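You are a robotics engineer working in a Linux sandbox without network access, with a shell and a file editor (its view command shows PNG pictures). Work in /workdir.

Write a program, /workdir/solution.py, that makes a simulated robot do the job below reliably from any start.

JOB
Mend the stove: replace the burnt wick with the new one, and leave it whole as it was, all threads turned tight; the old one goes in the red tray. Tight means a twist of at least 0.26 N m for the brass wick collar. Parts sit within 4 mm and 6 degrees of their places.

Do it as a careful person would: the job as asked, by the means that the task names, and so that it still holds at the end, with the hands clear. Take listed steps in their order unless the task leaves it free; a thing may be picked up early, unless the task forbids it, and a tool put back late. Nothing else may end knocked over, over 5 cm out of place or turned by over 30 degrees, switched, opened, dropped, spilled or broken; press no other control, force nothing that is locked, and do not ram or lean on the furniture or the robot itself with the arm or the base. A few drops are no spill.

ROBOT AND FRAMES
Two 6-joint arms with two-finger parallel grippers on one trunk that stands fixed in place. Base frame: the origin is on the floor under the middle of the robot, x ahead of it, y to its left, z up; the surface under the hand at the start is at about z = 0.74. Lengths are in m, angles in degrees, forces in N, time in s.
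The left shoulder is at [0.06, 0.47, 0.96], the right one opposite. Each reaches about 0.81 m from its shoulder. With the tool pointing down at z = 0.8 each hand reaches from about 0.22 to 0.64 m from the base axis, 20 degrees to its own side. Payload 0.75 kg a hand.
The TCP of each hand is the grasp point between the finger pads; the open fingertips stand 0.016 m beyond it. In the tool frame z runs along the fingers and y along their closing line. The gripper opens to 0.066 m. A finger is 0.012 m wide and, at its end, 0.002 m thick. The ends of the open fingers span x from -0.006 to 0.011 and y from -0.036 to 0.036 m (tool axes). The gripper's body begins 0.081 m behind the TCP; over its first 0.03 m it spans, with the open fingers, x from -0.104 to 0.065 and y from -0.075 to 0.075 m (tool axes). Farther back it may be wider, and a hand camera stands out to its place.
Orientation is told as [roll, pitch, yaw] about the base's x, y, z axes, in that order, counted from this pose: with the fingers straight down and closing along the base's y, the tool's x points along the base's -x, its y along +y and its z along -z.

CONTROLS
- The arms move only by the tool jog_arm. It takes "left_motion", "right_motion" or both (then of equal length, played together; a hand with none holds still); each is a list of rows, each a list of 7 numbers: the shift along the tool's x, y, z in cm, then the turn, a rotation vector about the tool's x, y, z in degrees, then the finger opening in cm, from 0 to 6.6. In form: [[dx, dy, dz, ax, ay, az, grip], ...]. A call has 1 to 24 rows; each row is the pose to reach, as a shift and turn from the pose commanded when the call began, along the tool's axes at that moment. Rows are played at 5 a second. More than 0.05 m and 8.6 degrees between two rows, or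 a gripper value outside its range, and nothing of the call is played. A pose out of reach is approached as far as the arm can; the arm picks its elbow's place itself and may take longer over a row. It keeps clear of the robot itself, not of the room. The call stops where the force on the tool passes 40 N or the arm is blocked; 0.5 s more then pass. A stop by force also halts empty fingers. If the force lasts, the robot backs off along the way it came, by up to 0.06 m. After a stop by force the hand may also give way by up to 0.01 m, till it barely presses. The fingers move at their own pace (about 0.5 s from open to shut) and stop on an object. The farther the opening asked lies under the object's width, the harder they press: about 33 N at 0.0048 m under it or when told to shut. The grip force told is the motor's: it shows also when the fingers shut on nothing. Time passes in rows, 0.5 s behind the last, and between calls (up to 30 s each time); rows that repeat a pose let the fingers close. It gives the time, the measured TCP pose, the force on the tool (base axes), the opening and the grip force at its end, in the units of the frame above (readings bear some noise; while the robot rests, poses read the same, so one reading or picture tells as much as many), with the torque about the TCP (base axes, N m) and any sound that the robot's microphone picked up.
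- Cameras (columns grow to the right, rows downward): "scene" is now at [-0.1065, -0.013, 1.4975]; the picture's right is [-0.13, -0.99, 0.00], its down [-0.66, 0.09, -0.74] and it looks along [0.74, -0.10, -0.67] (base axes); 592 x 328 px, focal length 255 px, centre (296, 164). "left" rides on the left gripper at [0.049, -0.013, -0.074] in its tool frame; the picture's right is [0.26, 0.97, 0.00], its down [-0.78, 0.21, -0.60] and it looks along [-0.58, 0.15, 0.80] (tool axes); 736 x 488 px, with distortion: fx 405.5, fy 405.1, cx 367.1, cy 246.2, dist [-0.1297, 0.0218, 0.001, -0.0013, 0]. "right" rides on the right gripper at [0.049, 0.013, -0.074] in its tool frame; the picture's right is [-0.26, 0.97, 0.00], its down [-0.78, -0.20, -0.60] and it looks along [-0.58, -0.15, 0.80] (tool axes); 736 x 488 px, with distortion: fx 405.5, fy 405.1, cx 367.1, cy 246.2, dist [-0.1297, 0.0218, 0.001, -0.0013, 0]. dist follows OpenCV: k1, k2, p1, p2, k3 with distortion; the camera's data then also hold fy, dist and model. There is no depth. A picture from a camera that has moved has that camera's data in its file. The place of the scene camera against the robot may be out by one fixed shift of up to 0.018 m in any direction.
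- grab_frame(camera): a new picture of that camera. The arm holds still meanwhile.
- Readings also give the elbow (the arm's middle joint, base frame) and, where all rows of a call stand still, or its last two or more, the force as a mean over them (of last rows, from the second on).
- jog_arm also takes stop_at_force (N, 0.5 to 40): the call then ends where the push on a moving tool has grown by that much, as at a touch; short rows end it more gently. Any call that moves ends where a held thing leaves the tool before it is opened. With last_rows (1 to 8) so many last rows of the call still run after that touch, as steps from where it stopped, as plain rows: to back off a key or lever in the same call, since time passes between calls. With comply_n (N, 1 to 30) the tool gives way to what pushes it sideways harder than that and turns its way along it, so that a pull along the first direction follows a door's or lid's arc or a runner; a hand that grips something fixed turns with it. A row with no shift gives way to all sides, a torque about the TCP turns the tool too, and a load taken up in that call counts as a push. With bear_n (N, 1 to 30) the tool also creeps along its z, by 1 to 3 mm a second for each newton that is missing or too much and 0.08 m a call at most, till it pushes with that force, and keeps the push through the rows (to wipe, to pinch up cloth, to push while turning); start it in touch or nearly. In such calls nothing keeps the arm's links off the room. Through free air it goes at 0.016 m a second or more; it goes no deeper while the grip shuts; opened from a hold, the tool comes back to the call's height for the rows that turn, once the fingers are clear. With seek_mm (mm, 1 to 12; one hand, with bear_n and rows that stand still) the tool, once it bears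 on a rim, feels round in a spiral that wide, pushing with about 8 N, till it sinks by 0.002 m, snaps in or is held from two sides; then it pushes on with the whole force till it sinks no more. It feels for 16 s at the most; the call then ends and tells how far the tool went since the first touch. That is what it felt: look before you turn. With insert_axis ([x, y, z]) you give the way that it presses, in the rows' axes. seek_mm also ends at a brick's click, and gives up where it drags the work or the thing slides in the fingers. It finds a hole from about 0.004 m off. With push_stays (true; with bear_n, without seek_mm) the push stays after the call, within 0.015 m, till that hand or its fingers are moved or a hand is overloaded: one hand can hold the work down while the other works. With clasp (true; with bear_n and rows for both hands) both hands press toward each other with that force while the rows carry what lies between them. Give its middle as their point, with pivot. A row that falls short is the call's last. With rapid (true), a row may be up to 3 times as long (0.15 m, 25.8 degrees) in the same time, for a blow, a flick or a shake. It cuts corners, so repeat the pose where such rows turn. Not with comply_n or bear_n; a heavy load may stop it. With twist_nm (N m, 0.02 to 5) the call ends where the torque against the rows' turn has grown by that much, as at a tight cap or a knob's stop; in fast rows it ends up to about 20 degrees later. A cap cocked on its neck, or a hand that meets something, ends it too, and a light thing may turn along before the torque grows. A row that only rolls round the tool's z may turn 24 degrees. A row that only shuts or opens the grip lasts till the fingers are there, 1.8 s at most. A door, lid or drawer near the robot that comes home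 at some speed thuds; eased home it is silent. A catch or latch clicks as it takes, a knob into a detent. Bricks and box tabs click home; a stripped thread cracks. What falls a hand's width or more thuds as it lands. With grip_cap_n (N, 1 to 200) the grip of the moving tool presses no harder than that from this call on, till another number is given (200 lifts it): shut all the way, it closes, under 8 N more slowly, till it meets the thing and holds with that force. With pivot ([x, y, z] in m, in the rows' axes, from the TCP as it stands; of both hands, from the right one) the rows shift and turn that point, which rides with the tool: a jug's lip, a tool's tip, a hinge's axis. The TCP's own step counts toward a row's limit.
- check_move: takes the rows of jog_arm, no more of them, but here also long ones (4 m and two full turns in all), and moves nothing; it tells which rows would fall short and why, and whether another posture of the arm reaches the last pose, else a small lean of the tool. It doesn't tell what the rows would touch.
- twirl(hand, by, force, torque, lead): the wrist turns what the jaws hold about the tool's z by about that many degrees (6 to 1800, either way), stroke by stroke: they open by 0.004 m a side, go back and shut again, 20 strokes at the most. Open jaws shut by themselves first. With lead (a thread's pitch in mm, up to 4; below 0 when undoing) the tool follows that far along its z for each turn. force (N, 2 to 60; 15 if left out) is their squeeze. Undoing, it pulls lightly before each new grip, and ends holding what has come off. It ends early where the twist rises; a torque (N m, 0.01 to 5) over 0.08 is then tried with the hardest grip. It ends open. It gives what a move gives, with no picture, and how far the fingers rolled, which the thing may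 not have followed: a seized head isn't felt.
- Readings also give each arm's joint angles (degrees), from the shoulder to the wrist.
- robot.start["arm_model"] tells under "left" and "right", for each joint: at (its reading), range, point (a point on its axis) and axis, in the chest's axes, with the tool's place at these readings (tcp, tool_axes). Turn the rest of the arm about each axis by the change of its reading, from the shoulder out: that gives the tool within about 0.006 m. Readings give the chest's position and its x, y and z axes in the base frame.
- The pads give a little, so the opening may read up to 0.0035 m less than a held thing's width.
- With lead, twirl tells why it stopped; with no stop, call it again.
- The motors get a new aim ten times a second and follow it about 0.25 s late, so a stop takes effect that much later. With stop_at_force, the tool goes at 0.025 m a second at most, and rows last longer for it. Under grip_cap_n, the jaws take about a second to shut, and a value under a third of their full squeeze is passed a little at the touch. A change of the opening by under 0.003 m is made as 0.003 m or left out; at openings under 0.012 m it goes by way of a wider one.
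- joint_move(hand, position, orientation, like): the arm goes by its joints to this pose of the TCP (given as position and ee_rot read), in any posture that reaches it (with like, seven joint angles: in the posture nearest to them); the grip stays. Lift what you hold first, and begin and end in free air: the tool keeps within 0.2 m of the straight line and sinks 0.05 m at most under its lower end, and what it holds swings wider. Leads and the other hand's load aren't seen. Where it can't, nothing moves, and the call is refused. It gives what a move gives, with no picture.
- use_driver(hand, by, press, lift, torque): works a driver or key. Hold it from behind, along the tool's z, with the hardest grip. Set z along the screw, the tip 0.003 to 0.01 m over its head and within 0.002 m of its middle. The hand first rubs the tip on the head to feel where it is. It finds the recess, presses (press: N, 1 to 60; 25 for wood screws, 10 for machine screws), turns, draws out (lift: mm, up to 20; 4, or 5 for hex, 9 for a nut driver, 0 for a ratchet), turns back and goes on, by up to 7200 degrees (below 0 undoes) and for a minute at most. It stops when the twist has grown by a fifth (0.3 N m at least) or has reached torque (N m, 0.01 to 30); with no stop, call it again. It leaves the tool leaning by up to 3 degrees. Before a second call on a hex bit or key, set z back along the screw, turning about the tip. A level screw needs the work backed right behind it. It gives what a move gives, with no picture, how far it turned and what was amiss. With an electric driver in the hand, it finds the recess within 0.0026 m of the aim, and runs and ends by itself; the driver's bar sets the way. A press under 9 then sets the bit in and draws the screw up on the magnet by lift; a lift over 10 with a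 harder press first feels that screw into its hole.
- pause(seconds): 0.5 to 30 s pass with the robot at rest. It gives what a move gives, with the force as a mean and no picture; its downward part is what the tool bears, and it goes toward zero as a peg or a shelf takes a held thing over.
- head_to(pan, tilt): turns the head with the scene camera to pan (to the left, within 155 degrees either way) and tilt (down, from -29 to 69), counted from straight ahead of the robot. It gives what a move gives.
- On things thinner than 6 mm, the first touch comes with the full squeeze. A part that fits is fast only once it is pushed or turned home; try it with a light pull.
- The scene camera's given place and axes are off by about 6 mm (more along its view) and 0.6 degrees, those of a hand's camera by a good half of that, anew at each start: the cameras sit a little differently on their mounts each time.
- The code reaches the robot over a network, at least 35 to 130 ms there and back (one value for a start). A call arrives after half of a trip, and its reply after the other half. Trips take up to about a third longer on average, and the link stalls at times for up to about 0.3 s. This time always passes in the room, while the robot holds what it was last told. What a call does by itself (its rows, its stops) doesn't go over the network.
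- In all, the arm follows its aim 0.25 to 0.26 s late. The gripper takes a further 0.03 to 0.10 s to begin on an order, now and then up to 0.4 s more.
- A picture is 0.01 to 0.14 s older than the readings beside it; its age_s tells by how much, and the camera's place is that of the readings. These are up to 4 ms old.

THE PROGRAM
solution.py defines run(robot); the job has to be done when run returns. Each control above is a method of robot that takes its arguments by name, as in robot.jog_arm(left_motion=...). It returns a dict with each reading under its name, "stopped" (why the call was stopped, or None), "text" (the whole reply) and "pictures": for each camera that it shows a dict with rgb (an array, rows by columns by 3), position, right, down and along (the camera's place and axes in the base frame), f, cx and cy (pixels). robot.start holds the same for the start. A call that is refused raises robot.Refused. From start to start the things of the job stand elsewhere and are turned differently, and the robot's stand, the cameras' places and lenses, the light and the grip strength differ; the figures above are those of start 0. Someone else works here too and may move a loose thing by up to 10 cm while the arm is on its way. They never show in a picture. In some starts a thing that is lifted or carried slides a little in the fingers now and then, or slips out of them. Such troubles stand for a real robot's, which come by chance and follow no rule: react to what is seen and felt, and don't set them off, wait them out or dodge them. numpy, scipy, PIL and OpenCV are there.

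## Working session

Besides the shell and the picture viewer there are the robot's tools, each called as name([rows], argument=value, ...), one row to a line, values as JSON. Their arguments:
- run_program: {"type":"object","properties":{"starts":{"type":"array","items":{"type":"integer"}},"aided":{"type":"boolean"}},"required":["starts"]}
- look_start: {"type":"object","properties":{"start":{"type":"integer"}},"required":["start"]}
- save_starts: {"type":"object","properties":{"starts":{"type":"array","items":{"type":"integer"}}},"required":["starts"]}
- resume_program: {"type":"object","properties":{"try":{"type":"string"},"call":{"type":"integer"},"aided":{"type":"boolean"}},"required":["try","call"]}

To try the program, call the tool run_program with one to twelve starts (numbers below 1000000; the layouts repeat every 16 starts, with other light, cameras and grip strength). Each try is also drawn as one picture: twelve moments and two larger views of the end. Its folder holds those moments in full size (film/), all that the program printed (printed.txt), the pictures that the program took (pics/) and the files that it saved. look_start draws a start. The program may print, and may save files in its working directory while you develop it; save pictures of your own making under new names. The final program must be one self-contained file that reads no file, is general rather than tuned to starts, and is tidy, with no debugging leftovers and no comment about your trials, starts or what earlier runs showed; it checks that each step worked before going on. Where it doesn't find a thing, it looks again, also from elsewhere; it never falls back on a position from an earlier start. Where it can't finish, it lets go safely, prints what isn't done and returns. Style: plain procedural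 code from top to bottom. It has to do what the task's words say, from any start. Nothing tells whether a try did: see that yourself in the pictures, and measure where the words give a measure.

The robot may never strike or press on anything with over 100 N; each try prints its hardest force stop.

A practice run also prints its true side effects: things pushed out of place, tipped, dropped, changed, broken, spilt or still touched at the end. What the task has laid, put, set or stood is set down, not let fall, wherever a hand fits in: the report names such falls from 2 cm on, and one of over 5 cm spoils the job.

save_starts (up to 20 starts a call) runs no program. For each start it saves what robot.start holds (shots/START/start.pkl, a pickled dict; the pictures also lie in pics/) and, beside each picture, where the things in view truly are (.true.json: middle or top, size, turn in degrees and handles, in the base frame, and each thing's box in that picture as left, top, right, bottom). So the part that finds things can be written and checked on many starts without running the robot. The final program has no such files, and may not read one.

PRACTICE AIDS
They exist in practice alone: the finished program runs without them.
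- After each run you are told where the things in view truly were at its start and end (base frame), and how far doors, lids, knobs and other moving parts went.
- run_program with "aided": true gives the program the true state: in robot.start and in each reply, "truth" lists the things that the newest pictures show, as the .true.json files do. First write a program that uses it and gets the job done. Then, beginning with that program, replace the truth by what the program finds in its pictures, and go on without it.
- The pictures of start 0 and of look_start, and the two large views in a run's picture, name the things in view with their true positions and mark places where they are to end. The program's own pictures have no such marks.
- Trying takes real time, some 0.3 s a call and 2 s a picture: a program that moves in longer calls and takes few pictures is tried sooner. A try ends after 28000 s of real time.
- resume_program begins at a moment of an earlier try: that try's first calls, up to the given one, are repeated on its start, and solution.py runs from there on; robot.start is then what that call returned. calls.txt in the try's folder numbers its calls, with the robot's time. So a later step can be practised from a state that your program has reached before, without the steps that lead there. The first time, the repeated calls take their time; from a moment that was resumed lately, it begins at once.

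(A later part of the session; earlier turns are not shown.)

```bash
cd /workdir && cat src/40_kin.py src/50_move.py src/60_see.py
```

```text
# ---------------------------------------------------------------- arm model

STRAIGHT_ELBOW = 13.0


def arm_chain(start, hand):
    """The six joints' axes and the tool's pose at one set of joint angles, in the base frame."""
    model = start['arm_model'][hand]
    chest = pose(start['chest position'], Rotation.from_matrix(np.transpose(start['chest axes'])).as_matrix())
    real = [k for k, axis in enumerate(model['axis']) if norm(axis) > 0.5]
    tcp = pose(model['tcp'], Rotation.from_matrix(np.transpose(model['tool_axes'])).as_matrix())
    return dict(real=real, at=np.array(model['at'])[real], range=np.array(model['range'])[real],
                points=apply(chest, np.array(model['point'])[real]),
                axes=unit(np.array(model['axis'])[real]) @ chest[:3, :3].T, tool=chest @ tcp)


def forward(chain, angles):
    """The tool's pose at these joint angles, with each joint's point and axis there."""
    turns = Rotation.from_rotvec(chain['axes'] * (angles - chain['at'])[:, None], degrees=True).as_matrix()
    frame, points, axes = np.eye(4), [], []
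    for point, axis, turn in zip(chain['points'], chain['axes'], turns):
        points.append(apply(frame, point))
        axes.append(frame[:3, :3] @ axis)
        frame = frame @ pose(point - turn @ point, turn)
    return frame @ chain['tool'], np.array(points), np.array(axes)


def inverse(chain, goal, angles):
    """Joint angles near the given ones that put the tool at goal; None if there are none."""
    angles = np.array(angles, float)
    for _ in range(30):
        frame, points, axes = forward(chain, angles)
        shift, turn = gap_between(frame, goal)
        if norm(shift) < 2e-5 and norm(turn) < 0.01:
            return angles
        slopes = np.c_[np.cross(axes, frame[:3, 3] - points), 0.2 * axes].T
        step = np.degrees(np.linalg.solve(slopes.T @ slopes + 1e-6 * np.eye(6),
                                          slopes.T @ np.r_[shift, 0.2 * np.radians(turn)]))
        angles += step * min(1, 15 / np.abs(step).max())
        angles[2] = max(angles[2], STRAIGHT_ELBOW)
    return None


# ---------------------------------------------------------------- moving

DOWN = np.diag([-1.0, 1.0, -1.0])                           # the tool's axes with the fingers straight down
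FRICTION = np.array([0.30, 0.65, 0.35, 0.12, 0.15, 0.15])   # degrees by which a moving joint trails its command
SAG = np.array([0, 2.1, 1.7, 1.5, 1.5, 0])                  # degrees that a joint gives per metre of lever
OPEN = 6.6
CLEARANCE = 0.02


def read_pose(reply, hand):
    turn = Rotation.from_euler('xyz', reply[hand + '_ee_rot'], degrees=True).as_matrix()
    return pose(reply[hand + '_position'], turn @ DOWN)


def camera_pose(picture):
    axes = np.transpose([picture['right'], picture['down'], picture['along']])
    return pose(picture['position'], Rotation.from_matrix(axes).as_matrix())


def new_arm(start, hand):
    side = 1 if hand == 'left' else -1
    mount = inv(read_pose(start, hand)) @ camera_pose(start['pictures'][hand])
    mount[:3, 3] = 0.0486, -0.013 * side, -0.0743
    arm = Record(name=hand, side=side, chain=arm_chain(start, hand), mount=mount, offsets=np.zeros(6),
                 shift=np.zeros(3), calibrated=False, resting=False, opening=OPEN, held=None, grip=None)
    take_reading(arm, start)
    rebase(arm)
    return arm


def take_reading(arm, reply):
    """Notes the joint angles (refined by the finer pose reading), the finger gap and the torque."""
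    angles = np.array(reply[arm.name + '_joint angles'])[arm.chain['real']]
    frame, points, axes = forward(arm.chain, angles)
    shift, turn = gap_between(frame, read_pose(reply, arm.name))
    slopes = np.c_[np.cross(axes, frame[:3, 3] - points), 0.5 * axes].T
    arm.angles = angles + np.degrees(np.linalg.solve(slopes.T @ slopes + 0.2 * np.eye(6),
                                                     slopes.T @ np.r_[shift, 0.5 * np.radians(turn)]))
    arm.gap = reply[arm.name + '_finger_gap']
    arm.force = np.array(reply[arm.name + '_force'])
    arm.torque = np.array(reply[arm.name + '_ft_torque'])
    if arm.held:
        arm.held.frame = tool(arm) @ inv(arm.grip)


def call(control, **arguments):
    """Uses a control of the robot, and notices when a held part has left the fingers."""
    try:
        reply = getattr(world.robot, control)(**arguments)
    except world.robot.Refused as refusal:
        raise Trouble(f'{control} was refused: {refusal}')
    for arm in world.arms.values():
        take_reading(arm, reply)
    return reply


def sag(arm, angles):
    """Degrees by which each joint's command has to lead it against gravity."""
    frame, points, axes = forward(arm.chain, angles)
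    return (np.cross(frame[:3, 3] - points, [0, 0, 1.0]) * axes).sum(1) * SAG + arm.trim


def rebase(arm):
    """After a move that the robot ended by itself, takes the command to be where the arm rests."""
    arm.trim = np.zeros(6)
    arm.command = arm.angles + sag(arm, arm.angles)
    arm.aim = arm.angles.copy()


def tool_at(arm, angles):
    return pose(arm.shift) @ forward(arm.chain, angles + arm.offsets)[0]


def tool(arm):
    """Where the tool truly is, by the calibrated arm model."""
    return tool_at(arm, arm.angles)


def shoulder(arm):
    return arm.chain['points'][1]


def heading_to(arm, place):
    return bearing(place - shoulder(arm))


def hand_pose(position, yaw=0.0, lean=0.0, spin=0.0):
    """Tool pose with the fingers leaning forward by `lean` toward the heading `yaw`, spun about themselves."""
    return pose(position, Rotation.from_euler('ZYZ', [yaw, -lean, spin], degrees=True).as_matrix() @ DOWN)


def angles_for(arm, goal, near):
    """The joint readings near these that put the tool at goal, or None if it is out of comfortable reach."""
    angles = inverse(arm.chain, pose(-arm.shift) @ goal, near + arm.offsets)
    if angles is None:
        return None
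    angles = angles - arm.offsets
    low, high = arm.chain['range'].T
    inside = np.all((angles > low + 3) & (angles < high - 3))
    return angles if inside and angles[2] > STRAIGHT_ELBOW + 6 and 8 < angles[4] < 119 else None


def posture(arm, goal):
    """Joint readings for goal with the elbow up and the wrist bent down, or None."""
    if norm(apply(goal, (0, 0, -0.2)) - shoulder(arm)) > 0.63:
        return None
    seed = np.array([-arm.side * heading_to(arm, apply(goal, (0, 0, -0.2))), 25, 70, 0, 70, 0.0])
    frame, _, axes = forward(arm.chain, seed)
    seed[5] = gap_between(frame, goal)[1] @ axes[5]
    return angles_for(arm, goal, seed)


def reachable(arm, goal):
    """Whether the tool gets there with some millimetres to spare."""
    spare = 0.004 * toward(heading_to(arm, goal[:3, 3]))
    return posture(arm, goal) is not None and posture(arm, pose(spare) @ goal) is not None


def row_count(frame, goal, step):
    """How many rows of `step` metres, or of a turn to match, lie between two poses."""
    shift, turn = gap_between(frame, goal)
    return max(norm(shift) / step, norm(turn) / min(8, 280 * step))


def play(arm, commands, **options):
    """Sends joint commands as rows of jog_arm; gives why the robot stopped them, if it did."""
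    queue = [arm.command]
    for angles in commands:
        count = row_count(forward(arm.chain, queue[-1])[0], forward(arm.chain, angles)[0], 0.045)
        queue.extend(np.linspace(queue[-1], angles, int(count) + 2)[1:])
    arm.resting = False
    for first in range(1, len(queue), 24):
        chunk = queue[first:first + 24]
        origin = inv(forward(arm.chain, arm.command)[0])
        steps = [origin @ forward(arm.chain, angles)[0] for angles in chunk]
        rows = [np.r_[100 * step[:3, 3], turn_of(step), arm.opening].tolist() for step in steps]
        reply = call('jog_arm', **{arm.name + '_motion': rows}, **options)
        arm.command = chunk[-1]
        stopped = reply['stopped'] or any('out of reach' in key for key in reply)
        if stopped:
            rebase(arm)
        check_hold(arm)
        if stopped:
            return stopped
    return None


def check_hold(arm):
    if arm.held and arm.gap < arm.held.width / 2:
        part, arm.held = arm.held, None
        part.known, part.fallen = False, True
        raise Trouble(f'the {part.name} slipped out of the fingers')


def follow(arm, path, **options):
    """Plays a joint path, leading each joint by its friction, and leaves the command mid-way in the dead band."""
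    ways = np.clip(np.diff(np.vstack([arm.angles, path[1:]]), axis=0) / 0.08, -1, 1)
    commands = [angles + sag(arm, angles) + FRICTION * way for angles, way in zip(path[1:], ways)]
    rest = path[-1] + sag(arm, path[-1])
    commands += [rest + FRICTION * np.where(ways[-1] < 0, -1, 1) * k for k in (1, 1, -0.9, -0.9, 0)]
    arm.aim = path[-1]
    return play(arm, commands, **options)


def settle(arm, within):
    """Corrects the command till the tool is within so many metres of its aim."""
    for _ in range(5):
        shift, turn = gap_between(tool(arm), tool_at(arm, arm.aim))
        if norm(shift) + 0.05 * np.radians(norm(turn)) < within:
            return
        arm.trim = np.clip(arm.trim + 0.8 * (arm.aim - arm.angles), -4, 4)
        if follow(arm, np.array([arm.aim, arm.aim])):
            return


def move(arm, *goals, step=0.01, **options):
    """Straight moves of the tool through the goals, `step` metres a row; gives why they were stopped."""
    path = [arm.aim]
    for goal in goals:
        here = tool_at(arm, path[-1])
        shift, turn = gap_between(here, goal)
        count = int(row_count(here, goal, step)) + 1
        for k in np.arange(1, count + 1) / count:
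            axes = pose(turn=k * turn)[:3, :3] @ here[:3, :3]
            path.append(angles_for(arm, pose(here[:3, 3] + k * shift, axes), path[-1]))
            if path[-1] is None:
                raise Trouble(f'the {arm.name} hand cannot reach {np.round(goal[:3, 3], 3)}')
    return follow(arm, np.array(path), **options)


def roll(arm, degrees, step=22.0, wait=0, **options):
    """Turns the wrist alone, anticlockwise seen from behind the hand; gives why it was stopped."""
    count = int(abs(degrees) / step) + 1
    for first in range(0, count, 24 - wait):
        turns = degrees / count * np.r_[np.zeros(wait), 1:min(count - first, 24 - wait) + 1]
        rows = [[0, 0, 0, 0, 0, -turn, arm.opening] for turn in turns]
        stopped = call('jog_arm', **{arm.name + '_motion': rows}, **options)['stopped']
        arm.command, arm.aim = (angles + [0, 0, 0, 0, 0, arm.side * turns[-1]] for angles in (arm.command, arm.aim))
        if stopped or 'bear_n' in options:
            rebase(arm)
        if stopped:
            return stopped
    return None


def set_fingers(arm, opening, force=200):
    arm.opening = opening
    play(arm, [arm.command] * 4, grip_cap_n=force)


def shortfall(arm, angles, obstacles, margin, load=None):
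    """How far the arm at these angles, with its load (part, grip), must rise to clear table and obstacles."""
    frame, joints, _ = forward(arm.chain, angles + arm.offsets)
    frame, joints = pose(arm.shift) @ frame, joints + arm.shift
    half = max(arm.opening / 200, arm.gap / 2)
    balls = np.array([ball for side in (1, -1) for ball in (
        (0.003, side * half, 0.009, 0.008), (0.003, side * (half + 0.008), -0.02, 0.015),
        (0.003, side * (half + 0.014), -0.055, 0.025), (0, side * 0.05, -0.11, 0.033),
        (0.044, side * 0.015, -0.09, 0.022), (-0.08, side * 0.025, -0.105, 0.026))] + [(0, 0, -0.16, 0.045)])
    centres = np.vstack([apply(frame, balls[:, :3]), np.linspace(joints[2], joints[4], 5)])
    radii = np.r_[balls[:, 3], [0.04] * 5]
    discs = np.c_[centres[:, :2], radii, centres[:, 2] - radii]
    if load:
        discs = np.vstack([discs, extent(load[0], frame @ inv(load[1]))[:4]])
    floor = np.full(len(discs), world.table)
    for x, y, radius, _, top in obstacles:
        over = np.hypot(discs[:, 0] - x, discs[:, 1] - y) < discs[:, 2] + radius + margin
        floor[over] = np.maximum(floor[over], top)
    return (floor + margin - discs[:, 3]).max()


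def obstacles(without=()):
    return [extent(thing, thing.frame) for thing in placed_things(without)]


def travel(arm, goal):
    """Swings the arm to goal, clear of all known things; a load is kept as low as they allow."""
    end = posture(arm, goal)
    if end is None:
        raise Trouble(f'the {arm.name} hand cannot reach {np.round(goal[:3, 3], 3)}')
    path, around = np.linspace(arm.aim, end, 30), obstacles()
    load = (arm.held, arm.grip) if arm.held else None
    for sweep in range(3):
        places = np.array([tool_at(arm, angles)[:3, 3] for angles in path])
        rise = np.array([shortfall(arm, angles, around, CLEARANCE - 0.002, load) for angles in path])
        sinks = np.r_[False, [bool(load) and sweep == 0] * (len(path) - 2), False]
        needed = places[:, 2] + np.where(sinks, rise + 0.005, np.maximum(rise, 0))
        wanted = (needed - norm(places[:, None, :2] - places[:, :2], axis=2)).max(1)
        wanted = wanted if load else np.maximum(wanted, places[:, 2])
        swing = np.degrees((wanted - places[:, 2]) / norm((places - shoulder(arm))[:, :2], axis=1))
        path = path + np.outer(swing, [0, -1, 0, 0, 1, 0])
        path[:, 4] = np.clip(path[:, 4], 10, max(118, arm.aim[4]))
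    path = np.vstack([arm.aim, path, end])
    frames = [tool_at(arm, angles) for angles in path]
    way = np.cumsum([0] + [row_count(a, b, 0.025 if load else 0.036) + 1e-6 for a, b in zip(frames, frames[1:])])
    pace = np.minimum(1, 0.4 * (1 + np.minimum(np.arange(int(way[-1]) + 3), np.arange(int(way[-1]) + 3)[::-1])))
    marks = np.cumsum(np.r_[0, pace]) / pace.sum() * way[-1]
    if follow(arm, np.transpose([np.interp(marks, way, joint) for joint in path.T])):
        raise Trouble(f'the {arm.name} arm was stopped on its way')


def go_to_rest(arm):
    """Brings an empty hand to its own side, high up and out of the head camera's view of the table."""
    if not arm.resting:
        arm.opening = OPEN
        travel(arm, hand_pose(shoulder(arm) + (0.30, 0.03 * arm.side, 0.09), 0, 12))
        arm.resting = True


def take_turn(arm):
    """Gets the other arm out of this one's way."""
    for other in world.arms.values():
        if other is not arm:
            go_to_rest(other)


# ---------------------------------------------------------------- looking

SEEN = 0.35     # the share of a model's edges that must match for the thing to count as seen


def finger_cover(gap):
    """Solids, in the tool's frame, that take in all of the fingers that the hand camera can see."""
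    wedge = [(9, -1, 17), (-3, -1, 17), (9, 2.7, 17), (-3, 2.7, 17), (-21, -1, -70), (-21, 30, -70),
             (20.5, 27, -40), (20.5, -1, -40), (19.5, 30, -70)]
    knuckle = [(x, y, z) for x, z in ((18, -34), (25, -38), (28.5, -45), (27, -53), (18, -70), (5, -70))
               for y in (2, 27)]
    return both_fingers(wedge, 'unknown', gap) + both_fingers(knuckle, 'unknown', gap)
< truncated lines 332-387 >
...lt = fit(view, *seen_from(view, frame, solids, others), twists, (camera @ frame)[:3, 3], tries)
    result['frame'] = view['pose'] @ result['motion'] @ camera @ frame
    return result


def surroundings(without):
    """The solids, in the base frame, of all known things but these."""
    return [solid for thing in world.things if root(thing).known and thing not in without
            for solid in moved(thing.frame, thing.solids)]


def observe(view, thing, shifts, turns, frame=None):
    """Measures a thing, with what rests on it, near where it should be: True, False, or None if it is hidden."""
    frame = thing.frame if frame is None else frame
    solids, others = pile_solids(thing), surroundings(pile(thing))
    if len(visible_edges(view, *seen_from(view, frame, solids, others))[0]) < 30:
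        return None
    result = locate(view, solids, frame, freedoms(pose(apply(frame, (0, 0, thing.height / 2))), shifts, turns), others)
    if result['share'] < SEEN:
        return False
    shift_pile(thing, result['frame'])
    return True


def observe_standing(view, thing, shift=0.006):
    """Measures a thing that stands flat on the table."""
    flat = pose((*thing.frame[:2, 3], world.table), (0, 0, bearing(thing.frame[:, 0])))
    return observe(view, thing, (shift, shift, 0.0015), (0.4, 0.4, 3 if thing.period else 0), flat)


def observe_held(view, arm):
    """Measures how the held part sits in the fingers."""
    part = arm.held
    for scale in (1, 3):
        free = freedoms(tool(arm), np.array([0.002, 0.001, 0.002]) * scale, np.array([2, 3, 2]) * scale)
        result = locate(view, part.solids, part.frame, free, surroundings([part]))
        if result['share'] > SEEN + 0.15 / scale:
            part.frame = result['frame']
            arm.grip = inv(part.frame) @ tool(arm)
            return True
    return False


def is_round(solid):
    return 'points' in solid and norm(solid['at'][:2, 2:]) < 0.005


def best_yaw(view, solids, frame, period):
    """Turns a frame about its own axis till the handles, knobs and bars among the solids match best."""
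    odd, plain = [s for s in solids if not is_round(s)], [s for s in solids if is_round(s)]

    def match(turned_frame):
        points, normals, steps = visible_edges(view, *seen_from(view, turned_frame, odd, moved(frame, plain)))
        if not len(points):
            return 0
        return (np.tanh(response(view, 'coarse', project(view, points)[:, None], normals, steps) / 0.2) - 0.2).sum()

    return max((spun(frame, yaw) for yaw in np.arange(0, period, 2.5)), key=match)


# ---------------------------------------------------------------- calibrating

def calibrate_mount(arm):
    """Finds the camera's place on the hand from the open fingers, held over bare table."""
    tips = [(x, y, z) for xs, width, z in (((7.9, -1.9), 1.7, 16), ((14.5, -8.6), 15.2, -16))
            for x in xs for y in (0, width)]
    shafts = [(x, y, z) for xs, width, z in (((15.5, -9.6), 16, -14), ((30, -20), 36, -60))
              for x in xs for y in (-1, width)]
    for aside in (0.3, 0.15, 0.4):
        spot = free_spot(0.1, [arm], (0.45, arm.side * aside))
        view = look_at(arm, spot.frame[:3, 3], 0.22)
        fits = []
        for depth in (-0.005, 0, 0.005):
            guess = pose((0, 0, depth)) @ inv(arm.mount)
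            result = fit(view, moved(guess, both_fingers(tips, 'black', arm.gap)),
                         moved(guess, both_fingers(shafts, 'unknown', arm.gap)), np.array([0, 0, -1.0]),
                         freedoms(np.eye(4), 0.003, 0.3), guess[:3, 3])
            fits.append((result['share'], inv(result['motion'] @ guess)))
        share, mount = max(fits, key=lambda pair: pair[0])
        if share > 0.45:
            arm.mount = mount
            return
    raise GiveUp(f'the {arm.name} camera does not show its fingers')


def solve_calibration(arm, sightings, stove, stove_fixed):
    """Joint offsets, camera mount and stove pose that best explain how the hand camera saw the stove."""
    def unpack(x):
        place = pose(stove[:3, 3] + x[9:12], (0, 0, bearing(stove[:, 0]) + x[12]))
        return x[:6], x[6:9], place, arm.mount @ pose(x[13:16], x[16:])

    def misses(x):
        offsets, shift, place, mount = unpack(x)
        out = [offsets / (0.5, 0.5, 0.5, 3, 3, 3), x[13:] / (0.0004, 0.0004, 0.0015, 0.3, 0.3, 0.3),
               [(place[2, 3] - world.table) / 0.003], x[9:13] / (0.0003, 0.0003, 0.0003, 0.3) * stove_fixed]
        drift = []
        for angles, seen in sightings:
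            frame = pose(shift) @ forward(arm.chain, angles + offsets)[0]
            gap, turn = gap_between(frame @ mount @ seen, place)
            out += [gap / 0.0007, turn / (0.2, 0.2, 0.4)]
            drift.append(frame[:3, 3] - forward(arm.chain, angles)[0][:3, 3])
        return np.concatenate(out + [np.mean(drift, 0) / 0.004])

    scale = [1] * 6 + [0.003] * 6 + [1] + [0.001] * 3 + [0.3] * 3
    solution = least_squares(misses, np.zeros(19), loss='soft_l1', f_scale=2, x_scale=scale)
    return unpack(solution.x), np.sqrt(np.mean(solution.fun ** 2))


def sight_stove(view, first):
    """The stove's pose as an uncalibrated arm sees it, or None."""
    tank = world.tank
    solids, frame, others = pile_solids(tank), tank.frame, surroundings(pile(tank))
    about = pose(view['pose'][:3, 3])
    wide = np.vstack([freedoms(about, 0.012, 2.5), freedoms(frame, 0, (0, 0, 2))])
    result = locate(view, [s for s in solids if is_round(s) or not first], frame, wide, others, tries=6)
    frame = best_yaw(view, solids, result['frame'], 360) if first else result['frame']
    result = locate(view, solids, frame, freedoms(frame, 0.003, (1.5, 1.5, 3)), others)
    return result['frame'] if result['share'] > SEEN else None


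def calibrate(arm):
    """Learns where this hand and its camera truly are, from several views of the stove."""
    if arm.calibrated:
        return
    tank, sightings = world.tank, []
    stove_fixed = any(other.calibrated for other in world.arms.values())
    calibrate_mount(arm)
    ways = [(10, 30, 0), (-5, 0, 0), (20, 0, 0), (8, -30, 0), (15, 0, -80), (15, 15, 40), (25, -15, 0), (5, 15, -40)]
    for lean, turn, spin in ways:
        top = max(extent(thing, thing.frame)[4] for thing in pile(tank))
        target = np.r_[tank.frame[:2, 3], world.table + 0.6 * (top - world.table)]
        way = dict(lean=lean, turn=turn * arm.side, spin=spin * arm.side)
        if viewing_pose(arm, target, 0.29, **way) is None:
            continue
        view = look_at(arm, target, 0.29, **way)
        frame = sight_stove(view, first=not sightings and not stove_fixed)
        if frame is None:
            continue
        sightings.append((arm.angles.copy(), inv(view['pose']) @ frame))
        stove = tank.frame if stove_fixed else frame
        (arm.offsets, arm.shift, stove, mount), miss = solve_calibration(arm, sightings, stove, stove_fixed)
        shift_pile(tank, stove)
        if len(sightings) >= (3 if stove_fixed else 5) and miss < 1.5:
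            arm.mount, arm.calibrated = mount, True
            world.table = world.table if stove_fixed else stove[2, 3]
            return
    raise GiveUp(f'the {arm.name} arm could not be calibrated on the stove')


# ---------------------------------------------------------------- finding

HEAD_VIEWS = (0, 48), (25, 42), (-25, 42), (10, 58)
WORK_AREA = np.array([0.45, 0.0])


def resting_pose(thing, tilt, yaw):
    """The thing's frame when it rests, tilted so far, with its middle over the origin."""
    turn = Rotation.from_euler('ZY', [yaw, tilt], degrees=True).as_matrix()
    outline = thing.solids[0]['points'] + (0, thing.solids[0]['at'][2, 3] - thing.height / 2)
    lowest = (outline @ (-np.sin(np.radians(tilt)), np.cos(np.radians(tilt)))).min()
    lowest = min(lowest, -thing.height / 2 * abs(turn[2, 2]))
    return pose((0, 0, -lowest), turn) @ pose((0, 0, -thing.height / 2))


def lying_tilt(thing):
    return min(range(55, 110), key=lambda tilt: apply(resting_pose(thing, tilt, 0), (0, 0, thing.height / 2))[2])


def attitudes(thing):
    """The ways in which a thing may rest on the table."""
    yaws = range(0, 90, 15) if thing.period == 90 else [0]
    ways = [pose(turn=(0, 0, yaw)) for yaw in yaws]
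    if thing.fallen:
        ways += [resting_pose(thing, 180, yaw) for yaw in yaws]
        ways += [resting_pose(thing, lying_tilt(thing), yaw) for yaw in range(0, 360, 20) if thing.height > 0.03]
    return ways


def square(count):
    """The points of a square grid, from -count to count."""
    line = np.arange(-count, count + 1.0)
    return np.stack([*np.meshgrid(line, line), np.zeros((len(line),) * 2)], -1)


def on_table(place):
    return world.near_edge < place[0] < world.far_edge


def detail(patch, blur):
    """The mid-sized contrasts of a colour patch, relative to its brightness."""
    patch = np.asarray(patch, np.float32)
    sharp, smooth = (cv2.GaussianBlur(patch, (0, 0), sigma) for sigma in (blur, 4))
    return ((sharp - smooth) @ OPPONENT.T / (smooth.mean(2, keepdims=True) + 0.3 * patch.mean() + 1)).astype(np.float32)


def scan_cell(view, solids, others, ways, middle, size, cell, side):
    """Compares a square of the table with the solids' looks in each attitude; gives scored poses."""
    camera, eye = inv(view['pose']), view['pose'][:3, 3]
    step, half = size / 14, 18
    centre = apply(camera @ pose(cell) @ ways[0], middle)
    across = unit(np.cross((0, 1, 0), centre))
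    axes = step * np.array([across, np.cross(unit(centre), across), (0, 0, 0)])
    grid = centre + square(half + int(0.7 * side / step)) @ axes
    pixels = project(view, grid).astype(np.float32)
    zoom = step * view['focal'][0] / centre[2]
    patch = cv2.remap(cv2.GaussianBlur(view['rgb'], (0, 0), 0.4 * zoom), pixels, None, cv2.INTER_LINEAR,
                      borderMode=cv2.BORDER_REPLICATE)
    rays = (grid / grid[..., 2:])[::2, ::2]
    hidden = np.isfinite(cast(view['cover'] + moved(camera, others), rays.reshape(-1, 3), camera[:3, 2])[0])
    hidden = maximum_filter(hidden.reshape(rays.shape[:2]), 2).repeat(2, 0).repeat(2, 1)[:len(grid), :len(grid)]
    seen = detail(patch, 0.8) * (in_picture(view, pixels) & ~hidden)[..., None]
    found = []
    for way in ways:
        frame = pose(cell) @ way
        level = apply(frame, middle)
        rays = (apply(camera, level) + square(half) @ axes).reshape(-1, 3)
        depths, colours = cast(moved(camera @ frame, solids), rays / rays[:, 2:], camera[:3, 2])
        outline = maximum_filter(np.isfinite(depths).reshape(2 * half + 1, -1), 5).astype(np.float32)
        expected = detail(np.nan_to_num(colours, nan=40).reshape(*outline.shape, 3), np.hypot(0.9, 0.7 / zoom))
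        expected *= outline[..., None]
        energy = cv2.matchTemplate((seen ** 2).sum(2), outline, cv2.TM_CCORR) + 0.002 * outline.sum()
        scores = cv2.matchTemplate(seen, expected, cv2.TM_CCORR) / norm(expected) / np.sqrt(energy)
        for row, column in np.argwhere((scores == maximum_filter(scores, 9)) & (scores > 0.2)):
            ray = apply(view['pose'], grid[row + half, column + half]) - eye
            shift = eye + ray * (level[2] - eye[2]) / ray[2] - level
            if np.abs(shift).max() < 0.65 * side and on_table(level + shift):
                found.append((scores[row, column], pose(shift) @ frame))
    return found


def search(view, thing, centre, span):
    """Where a thing may rest on the table within `span` of centre: fits, the best first."""
    group, eye = pile(thing), view['pose'][:3, 3]
    solids, others = pile_solids(thing), surroundings(group)
    plain = [solid for solid in solids if is_round(solid) or thing.period == 90]
    top = max((inv(thing.frame) @ other.frame)[2, 3] + other.height for other in group)
    middle, size = np.array([0, 0, top / 2]), np.hypot(thing.radius, top / 2)
    centre = np.r_[centre[:2], world.table]
    side = 0.2 * norm(centre - eye)
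    found = []
    for cell in centre + side * square(int(span / side + 0.5)).reshape(-1, 3):
        shown = in_picture(view, project(view, apply(inv(view['pose']), cell)), -20)
        if shown and any(on_table(cell + (k * side / 2, 0, 0)) for k in (-1, 1)):
            found += scan_cell(view, plain, others, attitudes(thing), middle, size, cell, side)
    results = []
    for likeness, frame in sorted(found, key=lambda pair: -pair[0])[:12 if thing.fallen else 4]:
        free = freedoms(pose(apply(frame, middle)), (size / 12, size / 12, 0.003), (1, 1, 6) if tilt_of(frame) < 1 else (3, 3, 8))
        result = dict(locate(view, plain, frame, free, others, tries=1), likeness=likeness)
        if result['share'] > SEEN and result['count'] > 6:
            results.append(result)
    results.sort(key=lambda result: -result['share'] - result['likeness'])
    for result in results[:1] if thing.period > 90 else []:
        result['frame'] = best_yaw(view, solids, result['frame'], thing.period)
    return results


def survey():
    """Notes roughly where the head camera shows the stove, the tray and the new wick."""
    wanted = [world.tank, world.tray, world.new_wick]
    for pan, tilt in HEAD_VIEWS:
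        view = look_from_head(pan, tilt)
        for thing in wanted:
            for result in [] if thing.known else search(view, thing, WORK_AREA, 0.75)[:1]:
                shift_pile(thing, result['frame'])
                thing.known = True
        if all(thing.known for thing in wanted):
            return
    if not world.tank.known:
        raise GiveUp('the stove is nowhere to be seen')


def inspect(thing, place, span, distance):
    """Searches round a place with a hand camera; tells whether the thing is there."""
    place = np.r_[place[:2], world.table + thing.height / 2]
    for arm in sorted(world.arms.values(), key=lambda arm: norm(place - shoulder(arm)) - 0.25 * arm.calibrated):
        if viewing_pose(arm, place, distance) is not None:
            calibrate(arm)
            for result in search(look_at(arm, place, distance), thing, place, span)[:1]:
                shift_pile(thing, result['frame'])
                thing.known = True
            break
    return thing.known


def find(thing):
    """Looks for a thing: round its last place, then with the head, then all over the table."""
    thing.known, thing.on = False, None
    if on_table(middle_of(thing)) and inspect(thing, middle_of(thing), 0.16, 0.32):
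        return
    for pan, tilt in HEAD_VIEWS[:2]:
        for result in search(look_from_head(pan, tilt), thing, WORK_AREA, 0.75)[:2]:
            if inspect(thing, result['frame'][:3, 3], 0.06, 0.28):
                return
    places = [np.array([x, world.tank.frame[1, 3] + y]) for x in (0.35, 0.55) for y in np.arange(-0.5, 0.6, 0.25)]
    for place in sorted(places, key=lambda place: norm(place - middle_of(thing)[:2])):
        if inspect(thing, place, 0.16, 0.34):
            return
    raise GiveUp(f'the {thing.name} is nowhere to be found')
```

```bash
cd /workdir && cat src/70_carry.py src/80_job.py; cat dev/mk.sh dev/dbg2.py
```

```text
# ---------------------------------------------------------------- carrying

PAD = 0.003         # the middle of the finger pads along the tool's x
PRESS = 0.005       # how far the command goes on beyond a touch
THREAD = 0.006      # how high the collar sits before its thread takes


def free_spot(radius, arms, near, reach=(0.31, 0.55)):
    """The patch of bare table nearest to `near` that is within the arms' reach and not kept for a part."""
    stove = world.tank.frame[:3, 3]
    spots = (square(70) * 0.01 + (WORK_AREA[0], stove[1], world.table)).reshape(-1, 3)
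    x, aside = spots[:, 0], np.abs(spots[:, 1] - stove[1])
    good = (x - radius > world.near_edge + 0.03) & (x + radius < stove[0] + 0.03 + 0.35 * aside)
    good &= aside + radius < 0.63
    for arm in arms:
        distance = norm((spots - shoulder(arm))[:, :2], axis=1)
        good &= (distance > reach[0]) & (distance < reach[1])
    taken = obstacles() + [extent(spot, spot.frame) for spot in world.parks.values()]
    room = np.min([norm(spots[:, :2] - other[:2], axis=1) - other[2] for other in taken], 0) - radius
    good &= room > 0.015
    if not good.any():
        raise GiveUp('there is no room on the table')
    cost = norm(spots[:, :2] - near, axis=1) + 10 * np.maximum(0.05 - room, 0)
    spot = new_thing('table', [], 0, 0, 1000 * radius)
    spot.frame = pose(spots[good][cost[good].argmin()])
    return spot


def choose_parks(arm):
    """Keeps a spot beside the stove for each part, so that those that come off last stand nearest."""
    for part in [world.spreader, world.collar] + world.covers[1:]:
        near = world.tank.frame[:2, 3] + (-0.15, (0.4 if part.out else 0.08) * arm.side)
        world.parks[part] = free_spot(part.radius, [arm], near, (0.30 + part.out, 0.55 + part.out))


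def place_on(part, base):
    """The part's frame when it stands on base, but for a turn about its axis."""
    rise = part.seat - base.seat + THREAD * (part is world.collar) if base is part.guide else base.floor
    return pose(apply(base.frame, (0, 0, rise)), root(base).frame[:3, :3])


def headroom(part, frame, base):
    """How far a part at frame must rise to be clear of the pile of base."""
    others = [thing for thing in pile(root(base)) if thing is not part] if base else []
    top = max([world.table] + [extent(thing, thing.frame)[4] for thing in others])
    return max(top - extent(part, frame)[3], 0) + CLEARANCE


def hover(arm, frame, grip, height):
    """Tool pose for holding a part `height` above frame, tipped about its foot as far as the reach demands."""
    for tip in (0, 2, 4, 7):
        turn = pose(turn=tip * toward(heading_to(arm, frame[:3, 3]) - 90))[:3, :3]
        goal = pose(frame[:3, 3] + (0, 0, height), turn @ frame[:3, :3]) @ grip
        if reachable(arm, goal):
            return goal
    return None


def workable(arm, part, frame, grip, base):
    """Whether the hand can hold the part so at frame, and lift it, without touching anything else."""
    if not reachable(arm, frame @ grip):
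        return False
    around = obstacles([part] + (pile(root(base)) if base else []))
    return (shortfall(arm, posture(arm, frame @ grip), around, 0.002) < 0
            and hover(arm, frame, grip, max(0.035, headroom(part, frame, base))) is not None)


def grips(arm, part):
    """Tool poses, in the part's frame, that take it as it rests; the most natural first."""
    heading = bearing(toward(heading_to(arm, middle_of(part))) @ part.frame[:3, :3])
    for turn in (0, -30, 30, -60, 60, -90, 90):
        yaw = heading + turn
        if part.period == 90:
            yaw = 45 + 90 * round((yaw - 45) / 90)
        for lean in part.leans:
            position = (0, 0, part.grip_height) - part.out * toward(yaw)
            yield hand_pose(position, yaw, lean, part.spin * arm.side) @ pose((-PAD, 0, 0))


def yaw_for(arm, part, base, grip):
    """The turn of the part on base with which this grip can set it there, or None."""
    frame = place_on(part, base)
    if base is part.guide and part.period:
        yaws = [0] if part.period > 90 else [0, 90, -90, 180]
    else:
        facing = -(frame @ spun(grip, part.spin * arm.side))[:3, 0] + (frame @ grip)[:3, 2]
        yaws = heading_to(arm, frame[:3, 3]) - bearing(facing) + np.array([0, -25, 25, -50, 50, -80, 80])
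    return next((yaw for yaw in yaws if workable(arm, part, spun(frame, yaw), grip, base)), None)


def plan_carry(part, base):
    """An arm and a grip that take the part from where it is to base, or None."""
    for arm in sorted(world.arms.values(), key=lambda arm: arm is not world.worker):
        for grip in grips(arm, part):
            if workable(arm, part, part.frame, grip, part.on) and yaw_for(arm, part, base, grip) is not None:
                return arm, grip
    return None


def plan_relay(part):
    """A spot on the table where both arms can take the part, with the arm and grip that bring it there."""
    for reach in (0.6, 0.66):
        try:
            spot = free_spot(part.radius, world.arms.values(), (0.36, 0), (0.31, reach))
        except GiveUp:
            continue
        plan = plan_carry(part, spot)
        if plan and norm(spot.frame[:2, 3] - part.frame[:2, 3]) > 0.01:
            return spot, plan
    raise GiveUp(f'the {part.name} cannot be brought to its place from where it is')


def confirm(view, part):
    """Measures a part and what it rests on; tells whether it is there."""
    if part.on is None:
        return bool(observe(view, part, (0.008, 0.008, 0.002), (1.5, 1.5, 4 if part.period else 0)))
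    base = root(part)
    if observe_standing(view, base) is False:
        return False
    play_room = 0.005 if base is world.tray else 0.0015
    return bool(observe(view, part, (play_room, play_room, 0.002), (2, 2, 3 if part.period else 0)))


def take(arm, part):
    """Shuts the fingers on the part that lies between them."""
    set_fingers(arm, 0, part.squeeze)
    if abs(arm.gap - part.width) > 0.002 + 0.06 * part.width:
        set_fingers(arm, part.opening)
        raise Trouble(f'the fingers did not close on the {part.name} as they should')
    arm.held, arm.grip = part, inv(part.frame) @ tool(arm)


def lift_off(arm):
    """Lifts the held part straight off what it rests on."""
    part = arm.held
    frame = tool_at(arm, arm.aim) @ inv(arm.grip)
    height = headroom(part, frame, part.on)
    part.on = None
    stops = [hover(arm, frame, arm.grip, share * height) for share in (0.55, 1)]
    if stops[-1] is None or move(arm, *stops, step=0.007):
        raise Trouble(f'the {part.name} does not come up')
    settle(arm, 0.005)


def pick_up(arm, part, grip):
    calibrate(arm)
    take_turn(arm)
    arm.opening = part.opening
    travel(arm, hover(arm, part.frame, grip, 0.035))
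    if not confirm(look(arm), part):
        root(part).known = False
        raise Trouble(f'the {part.name} is not where it was')
    goal = part.frame @ grip
    if move(arm, raised(goal, 0.025), goal):
        raise Trouble(f'the hand was stopped on its way down to the {part.name}')
    settle(arm, 0.0013)
    take(arm, part)
    lift_off(arm)


def wiggle(arm, radius):
    """Circles the pressing hand, so that a part that has caught on a rim finds its way in."""
    centre = tool_at(arm, arm.aim)
    circle = [pose(radius * min(1, k / 4) * toward(45 * k)) @ centre for k in range(1, 14)]
    move(arm, *circle, centre)


def lower(arm, goal, entry):
    """Lowers the held part to goal, minding the fit that begins `entry` above it; tells whether it got there."""
    target = goal @ arm.grip
    move(arm, raised(target, entry + 0.006))
    settle(arm, 0.0008 if entry else 0.002)
    for level in [entry - 0.006] * (entry > 0.015) + [0]:
        move(arm, raised(target, level - PRESS), step=0.004)
        for radius in (0.003, 0.005, 0.007, None):
            if tool(arm)[2, 3] - target[2, 3] < level + (0.0025 if entry else 0.005):
                break
            if radius is None or not entry:
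                return False
            wiggle(arm, radius)
    for depth in (0.004, 0.008):
        if tool(arm)[2, 3] - tool_at(arm, arm.aim)[2, 3] < 0.0025:
            move(arm, raised(target, -PRESS - depth), step=0.004)
    return True


def let_go(arm):
    """Takes the push off the held part and opens the fingers."""
    part, arm.held = arm.held, None
    arm.trim, arm.aim = np.zeros(6), arm.angles.copy()
    play(arm, [arm.aim + sag(arm, arm.aim)])
    set_fingers(arm, part.opening)


def set_down(arm, base):
    """Carries the held part to base, sets it there and looks at how it sits."""
    part = arm.held
    yaw = yaw_for(arm, part, base, arm.grip)
    if yaw is None:
        raise Trouble(f'the {part.name} cannot be set on the {base.name} with this grip')
    goal = spun(place_on(part, base), yaw)
    height = headroom(part, goal, base)
    travel(arm, hover(arm, goal, arm.grip, height))
    view = look(arm)
    observe_held(view, arm)
    if base.solids and observe_standing(view, root(base), 0.008 if base is world.tray else 0.003) is False:
        root(base).known = False
        raise Trouble(f'the {base.name} is not where it was')
    goal = spun(place_on(part, base), yaw)
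    if not lower(arm, goal, part.entry if base is part.guide else 0):
        move(arm, hover(arm, goal, arm.grip, height))
        raise Trouble(f'the {part.name} does not go down on the {base.name}')
    let_go(arm)
    part.on, part.fallen = base if base.solids else None, False
    move(arm, hover(arm, part.frame, inv(part.frame) @ tool(arm), 0.035))
    if not confirm(look(arm), part):
        part.known, part.on, part.fallen = False, None, True
        raise Trouble(f'the {part.name} did not stay where it was set')


def in_place(part, base):
    """Whether the part sits on base as it should."""
    if not part.known or holder(part) or part.on is not (base if base.solids else None):
        return False
    off = inv(place_on(part, base)) @ part.frame
    if base is not part.guide:
        return norm(off[:2, 3]) < 0.025 and abs(off[2, 3]) < 0.006 and tilt_of(off) < 8
    turn = (bearing(off[:, 0]) + part.period / 2) % part.period - part.period / 2 if part.period else 0
    sunk = THREAD * (part is world.collar)
    return norm(off[:2, 3]) < 0.003 and -0.003 - sunk < off[2, 3] < 0.0025 and tilt_of(off) < 2.5 and abs(turn) < 3.5


def holder(part):
    return next((arm for arm in world.arms.values() if arm.held is part), None)


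def put_aside(arm):
    """Sets the held part on the nearest free patch of table."""
    part = arm.held
    set_down(arm, free_spot(part.radius, [arm], middle_of(part)[:2]))


def bring(part, base):
    """Brings a part onto base from wherever it is, and tries again where a step fails."""
    failures = 0
    for _ in range(12):
        if in_place(part, base):
            return
        arm = holder(part)
        try:
            if arm and (failures % 3 == 2 or not root(base).known and base.solids):
                put_aside(arm)
            elif arm:
                set_down(arm, base)
            elif base.solids and not root(base).known:
                find(root(base))
            elif not root(part).known:
                find(root(part))
            else:
                plan = plan_carry(part, base)
                stop, (arm, grip) = (base, plan) if plan else plan_relay(part)
                pick_up(arm, part, grip)
                set_down(arm, stop)
        except Trouble as trouble:
            print(f'Trying again: {trouble}.')
            failures += 1
    if not in_place(part, base):
        raise GiveUp(f'the {part.name} could not be set on the {base.name}')


# ---------------------------------------------------------------- the collar

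WRIST_END = 160     # degrees that the wrist turns either way in a stroke


def collar_height():
    """How far the collar stands above the place where its thread is home."""
    return (inv(world.tank.frame) @ world.collar.frame)[2, 3] - world.collar.seat


def over_collar(yaw):
    return hand_pose(apply(world.collar.frame, (0, 0, world.collar.grip_height)), yaw)


def grip_collar(arm, wrist):
    """Takes the collar with the wrist's axis on its own, the wrist turned anticlockwise by so much."""
    collar = world.collar
    heading = heading_to(arm, collar.frame[:3, 3])
    if arm.held:
        let_go(arm)
    if norm(tool(arm)[:3, 3] - over_collar(0)[:3, 3]) > 0.008:
        take_turn(arm)
        arm.opening = collar.opening
        travel(arm, raised(over_collar(heading), 0.035))
        if not confirm(look(arm), collar):
            raise Trouble('the collar is not where it was')
        move(arm, over_collar(heading))
    roll(arm, wrist - arm.side * arm.aim[5])
    view = look(arm)
    observe_standing(view, world.tank, 0.003)
    if not observe(view, collar, (0.001, 0.001, 0.002), (1, 1, 0)):
        raise Trouble('the collar is not between the fingers')
    move(arm, over_collar(bearing(-tool_at(arm, arm.aim)[:3, 0])))
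    settle(arm, 0.001)
    take(arm, collar)


def collar_is_free(arm):
    """Pulls lightly on the held collar; it stays up only if it came without the tank."""
    start = tool(arm)
    move(arm, raised(start, 0.014), step=0.004)
    if tool(arm)[2, 3] - start[2, 3] > 0.007:
        observe(look(arm), world.tank, (0.002, 0.002, 0.004), (0.5, 0.5, 2))
    return collar_height() > THREAD + 0.005


def unscrew_collar(arm):
    """Turns the collar off its thread, stroke by stroke, and lifts it."""
    for stroke in range(9):
        grip_collar(arm, -WRIST_END)
        last_turn = collar_height() > THREAD - 0.002 or stroke > 3
        if stroke == 0:
            roll(arm, 18, step=3, wait=4, bear_n=8)
            if abs(arm.torque[2]) > 0.3:
                raise GiveUp('the collar does not come loose')
        roll(arm, WRIST_END - arm.side * arm.aim[5], step=15)
        if last_turn:
            start = tool(arm)
            world.collar.on = None
            if collar_is_free(arm):
                world.collar.on = world.tank
                lift_off(arm)
                return
            move(arm, start, step=0.004)
            world.collar.on = world.tank
    raise GiveUp('the collar does not come off its thread')


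def screw_on_collar(arm):
    """Runs the collar down its thread and tightens it, pressing so that the tank stays put."""
    for _ in range(9):
        grip_collar(arm, WRIST_END)
        height = collar_height()
        if roll(arm, -2 * WRIST_END, step=14 if height > 0.003 else 7, bear_n=3, twist_nm=0.15):
            break
    grip_collar(arm, 30)
    stopped = roll(arm, -60, step=1.5, wait=5, bear_n=10, twist_nm=0.35)
    let_go(arm)
    move(arm, raised(tool(arm), 0.035))
    confirm(look(arm), world.collar)


# ---------------------------------------------------------------- the job

def get_ready():
    """Finds the things, and calibrates the arm that is nearer to the stove."""
    survey()
    rough = world.tank.frame[:3, 3].copy()
    world.worker = min(world.arms.values(), key=lambda arm: norm(rough - shoulder(arm)))
    world.far_edge = rough[0] + 0.17
    calibrate(world.worker)
    world.head_error = np.r_[(world.tank.frame[:3, 3] - rough)[:2], 0]
    for thing in (world.tray, world.new_wick):
        shift_pile(thing, pose(world.head_error) @ thing.frame)
    choose_parks(world.worker)


def mend_stove():
    w = world
    get_ready()
    for part in reversed(w.covers):
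        bring(part, w.parks[part])
    unscrew_collar(w.worker)
    bring(w.collar, w.parks[w.collar])
    bring(w.old_wick, w.tray)
    bring(w.new_wick, w.tank)
    bring(w.collar, w.tank)
    screw_on_collar(w.worker)
    for part in w.covers:
        bring(part, part.guide)


def run(robot):
    vars(world).update(robot=robot, table=0.74, near_edge=0.22, far_edge=0.76, head_error=np.zeros(3), parks={})
    world.arms = {hand: new_arm(robot.start, hand) for hand in ('left', 'right')}
    describe_things()
    try:
        mend_stove()
    except (Trouble, GiveUp) as trouble:
        print(f'Stopped: {trouble}.')
    for arm in world.arms.values():
        go_to_rest(arm)
#!/bin/bash
cd /workdir; cat src/*.py dev/dbg2.py "$@" > solution.py


# ================= dev hooks
import pickle, time, os, traceback
np.set_printoptions(precision=4,suppress=True,linewidth=200)
def P(*a): open('dbg.txt','a').write(' '.join(str(x) for x in a)+'\n')
DBG=Record(n=0,calls=0,t=0,truth={},depth=0,t0=time.time(),last=None)
TN={'tank':'paraffin stove tank','red tray':'red tray','burnt wick':'burnt wick','new wick':'new wick','wick collar':'collar','flame spreader':'spreader','burner cone':'cone','chimney':'chimney','top plate':'top plate','pan rest':'pan rest'}
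def fmt(T): return f"{(T[:3,3]*1000).round(1)} {turn_of(T).round(1)}"
class Spy:
    def __init__(s,r): s.r=r;s.start=r.start;s.Refused=r.Refused
    def __getattr__(s,k):
        def f(**kw):
            r=getattr(s.r,k)(**kw);DBG.calls+=1;DBG.last=r
            if 'time_s' in r: DBG.t=r['time_s']
            if k=='grab_frame': DBG.truth={x['name']:x for x in r.get('truth') or []}
            ex={a:b for a,b in r.items() if not a.startswith(('left_','right_','chest','head pan','time_s','text','pictures','truth','stopped','taken','stops so')) and 'joints allow' not in a}
            if r.get('stopped') or ex: P('  #',DBG.calls,k,'stopped:',r.get('stopped'),ex)
            return r
        return f
def snap(): return pickle.dumps({k:v for k,v in vars(world).items() if k!='robot'})
def save_state(tag):
    os.makedirs('s',exist_ok=True);open(f's/{DBG.calls:03d}_{tag.replace(" ","_")}.pkl','wb').write(snap())
class _U(pickle.Unpickler):
    def find_class(s,m,n): return Record if n=='Record' else super().find_class(m,n)
def load_state(robot,path):
    vars(world).update(_U(open(path,'rb')).load());world.robot=Spy(robot);DBG.calls=int(os.path.basename(path)[:3])
import sys,types
_m=sys.modules.setdefault('recmod',types.ModuleType('recmod'));_m.Record=Record;Record.__module__='recmod'
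def keepview(v,name):
    DBG.n+=1;v['id']=DBG.n;os.makedirs('v',exist_ok=True)
    pickle.dump(dict(pic=dict(rgb=v['rgb'].astype('uint8'),f=v['focal'][0],fy=v['focal'][1],cx=v['centre'][0],cy=v['centre'][1],dist=v['dist']),pose=v['pose'],cover=v['cover'],hand=name,truth=DBG.truth,call=DBG.calls,world=snap()),open(f'v/{DBG.n:03d}.pkl','wb'))
    P('  '*DBG.depth+f'look {DBG.n} {name} call {DBG.calls}');return v
_look=look;_lfh=look_from_head
def look(arm): return keepview(_look(arm),arm.name)
def look_from_head(p,t): return keepview(_lfh(p,t),'scene')
def truth_of(th):
    for n,x in DBG.truth.items():
        if TN.get(th.name,'?') in n and 'centre' in x and 'goal' not in n:
            return f"truth d={((middle_of(th)-x['centre'])*1000).round(0)} tilt {x.get('tilt')} yaw {x.get('yaw')}"
    return ''
def armstat(arm):
    s,t=gap_between(tool_at(arm,arm.aim),tool(arm))
    return f"p={(tool(arm)[:3,3]*1000).round(1)} err={(s*1000).round(1)} {norm(t):.1f}deg F={arm.force} Tz={arm.torque[2]} gap={arm.gap*1000:.1f}"
def short(a): return a.name if isinstance(a,Record) else (str(round(float(a),4)) if isinstance(a,(int,float,np.floating)) else '.')
def hook(name,after=None,enter=True,state=False):
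    fn=globals()[name]
    def w(*a,**k):
        head=f"{name}({','.join(short(x) for x in a)}{','+str(k) if k else ''})";c0=DBG.calls
        if state: save_state(name+'_'+'_'.join(short(x) for x in a))
        if enter: P('  '*DBG.depth+head,f'[call {DBG.calls} t {DBG.t:.0f} real {time.time()-DBG.t0:.0f}]')
        DBG.depth+=enter
        try: r=fn(*a,**k)
        except (Trouble,GiveUp) as e:
            if not getattr(e,'seen',0): P('  '*DBG.depth+'!!',head,e);e.seen=1
            raise
        finally: DBG.depth-=enter
        if after: P('  '*DBG.depth+head,'->',after(r,c0,*a))
        return r
    globals()[name]=w
_locate=locate
def locate(*a,**k):
    r=_locate(*a,**k);DBG.fit=(r,a[2]);return r
def fitstat(th):
    r,f=DBG.fit;c=(0,0,th.height/2)
    return f"sh {r['share']:.2f} n {r['count']:.0f} moved {((apply(r['frame'],c)-apply(f,c))*1000).round(1)} {turn_of(r['frame']@inv(f)).round(1)} at {(th.frame[:3,3]*1000).round(1)} tilt {tilt_of(th.frame):.1f} {truth_of(th)}"
hook('observe',lambda r,c,v,th,*a:f"{r} "+(fitstat(th) if r is not None else ''),False)
hook('observe_held',lambda r,c,v,arm:f"{r} "+fitstat(arm.held),False)
hook('sight_stove',lambda r,c,*a:fitstat(world.tank),False)
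hook('search',lambda r,c,v,th,*a:[f"sh {x['share']:.2f} li {x['likeness']:.2f} n {x['count']:.0f} {(x['frame'][:3,3]*1000).round()} tilt {tilt_of(x['frame']):.0f} yaw {bearing(x['frame'][:,0]):.0f}" for x in r[:3]],False)
hook('solve_calibration',lambda r,c,arm,*a:f"miss {r[1]:.2f} off {r[0][0].round(2)} shift {(r[0][1]*1000).round(1)} stove {fmt(r[0][2])} mount {fmt(inv(arm.mount)@r[0][3])}",False)
hook('calibrate_mount',lambda r,c,arm:fmt(arm.mount),False)
hook('free_spot',lambda r,c,*a:r.frame[:3,3],False)
hook('plan_carry',lambda r,c,*a:r and f"{r[0].name} lean {tilt_of(r[1]@pose(turn=(180,0,0))):.0f}",False)
for _n in('move','travel','settle','roll','set_fingers'): hook(_n,lambda r,c,arm,*a:f"{r or ''} calls {DBG.calls-c} {armstat(arm)} q6={arm.angles[5]:.1f}",False)
for _n in('pick_up','set_down','lift_off','wiggle','let_go','put_aside','find','grip_collar','survey'): hook(_n)
for _n in('lower','collar_is_free','inspect'): hook(_n,lambda r,*a:r)
hook('collar_height',lambda r,*a:round(r*1000,2),False)
for _n in('bring','unscrew_collar','screw_on_collar'): hook(_n,state=True)
_ip=in_place
def in_place(part,base):
    r=_ip(part,base)
    if r or (part.on is base and part.known): P('  in_place',part.name,base.name,r,fmt(inv(place_on(part,base))@part.frame))
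    return r
_run=run
def run(robot):
    try: _run(Spy(robot))
    except Exception: P(traceback.format_exc());raise
    P('END calls',DBG.calls,'t',DBG.t,'real',round(time.time()-DBG.t0),'cpu',round(time.process_time()))
```

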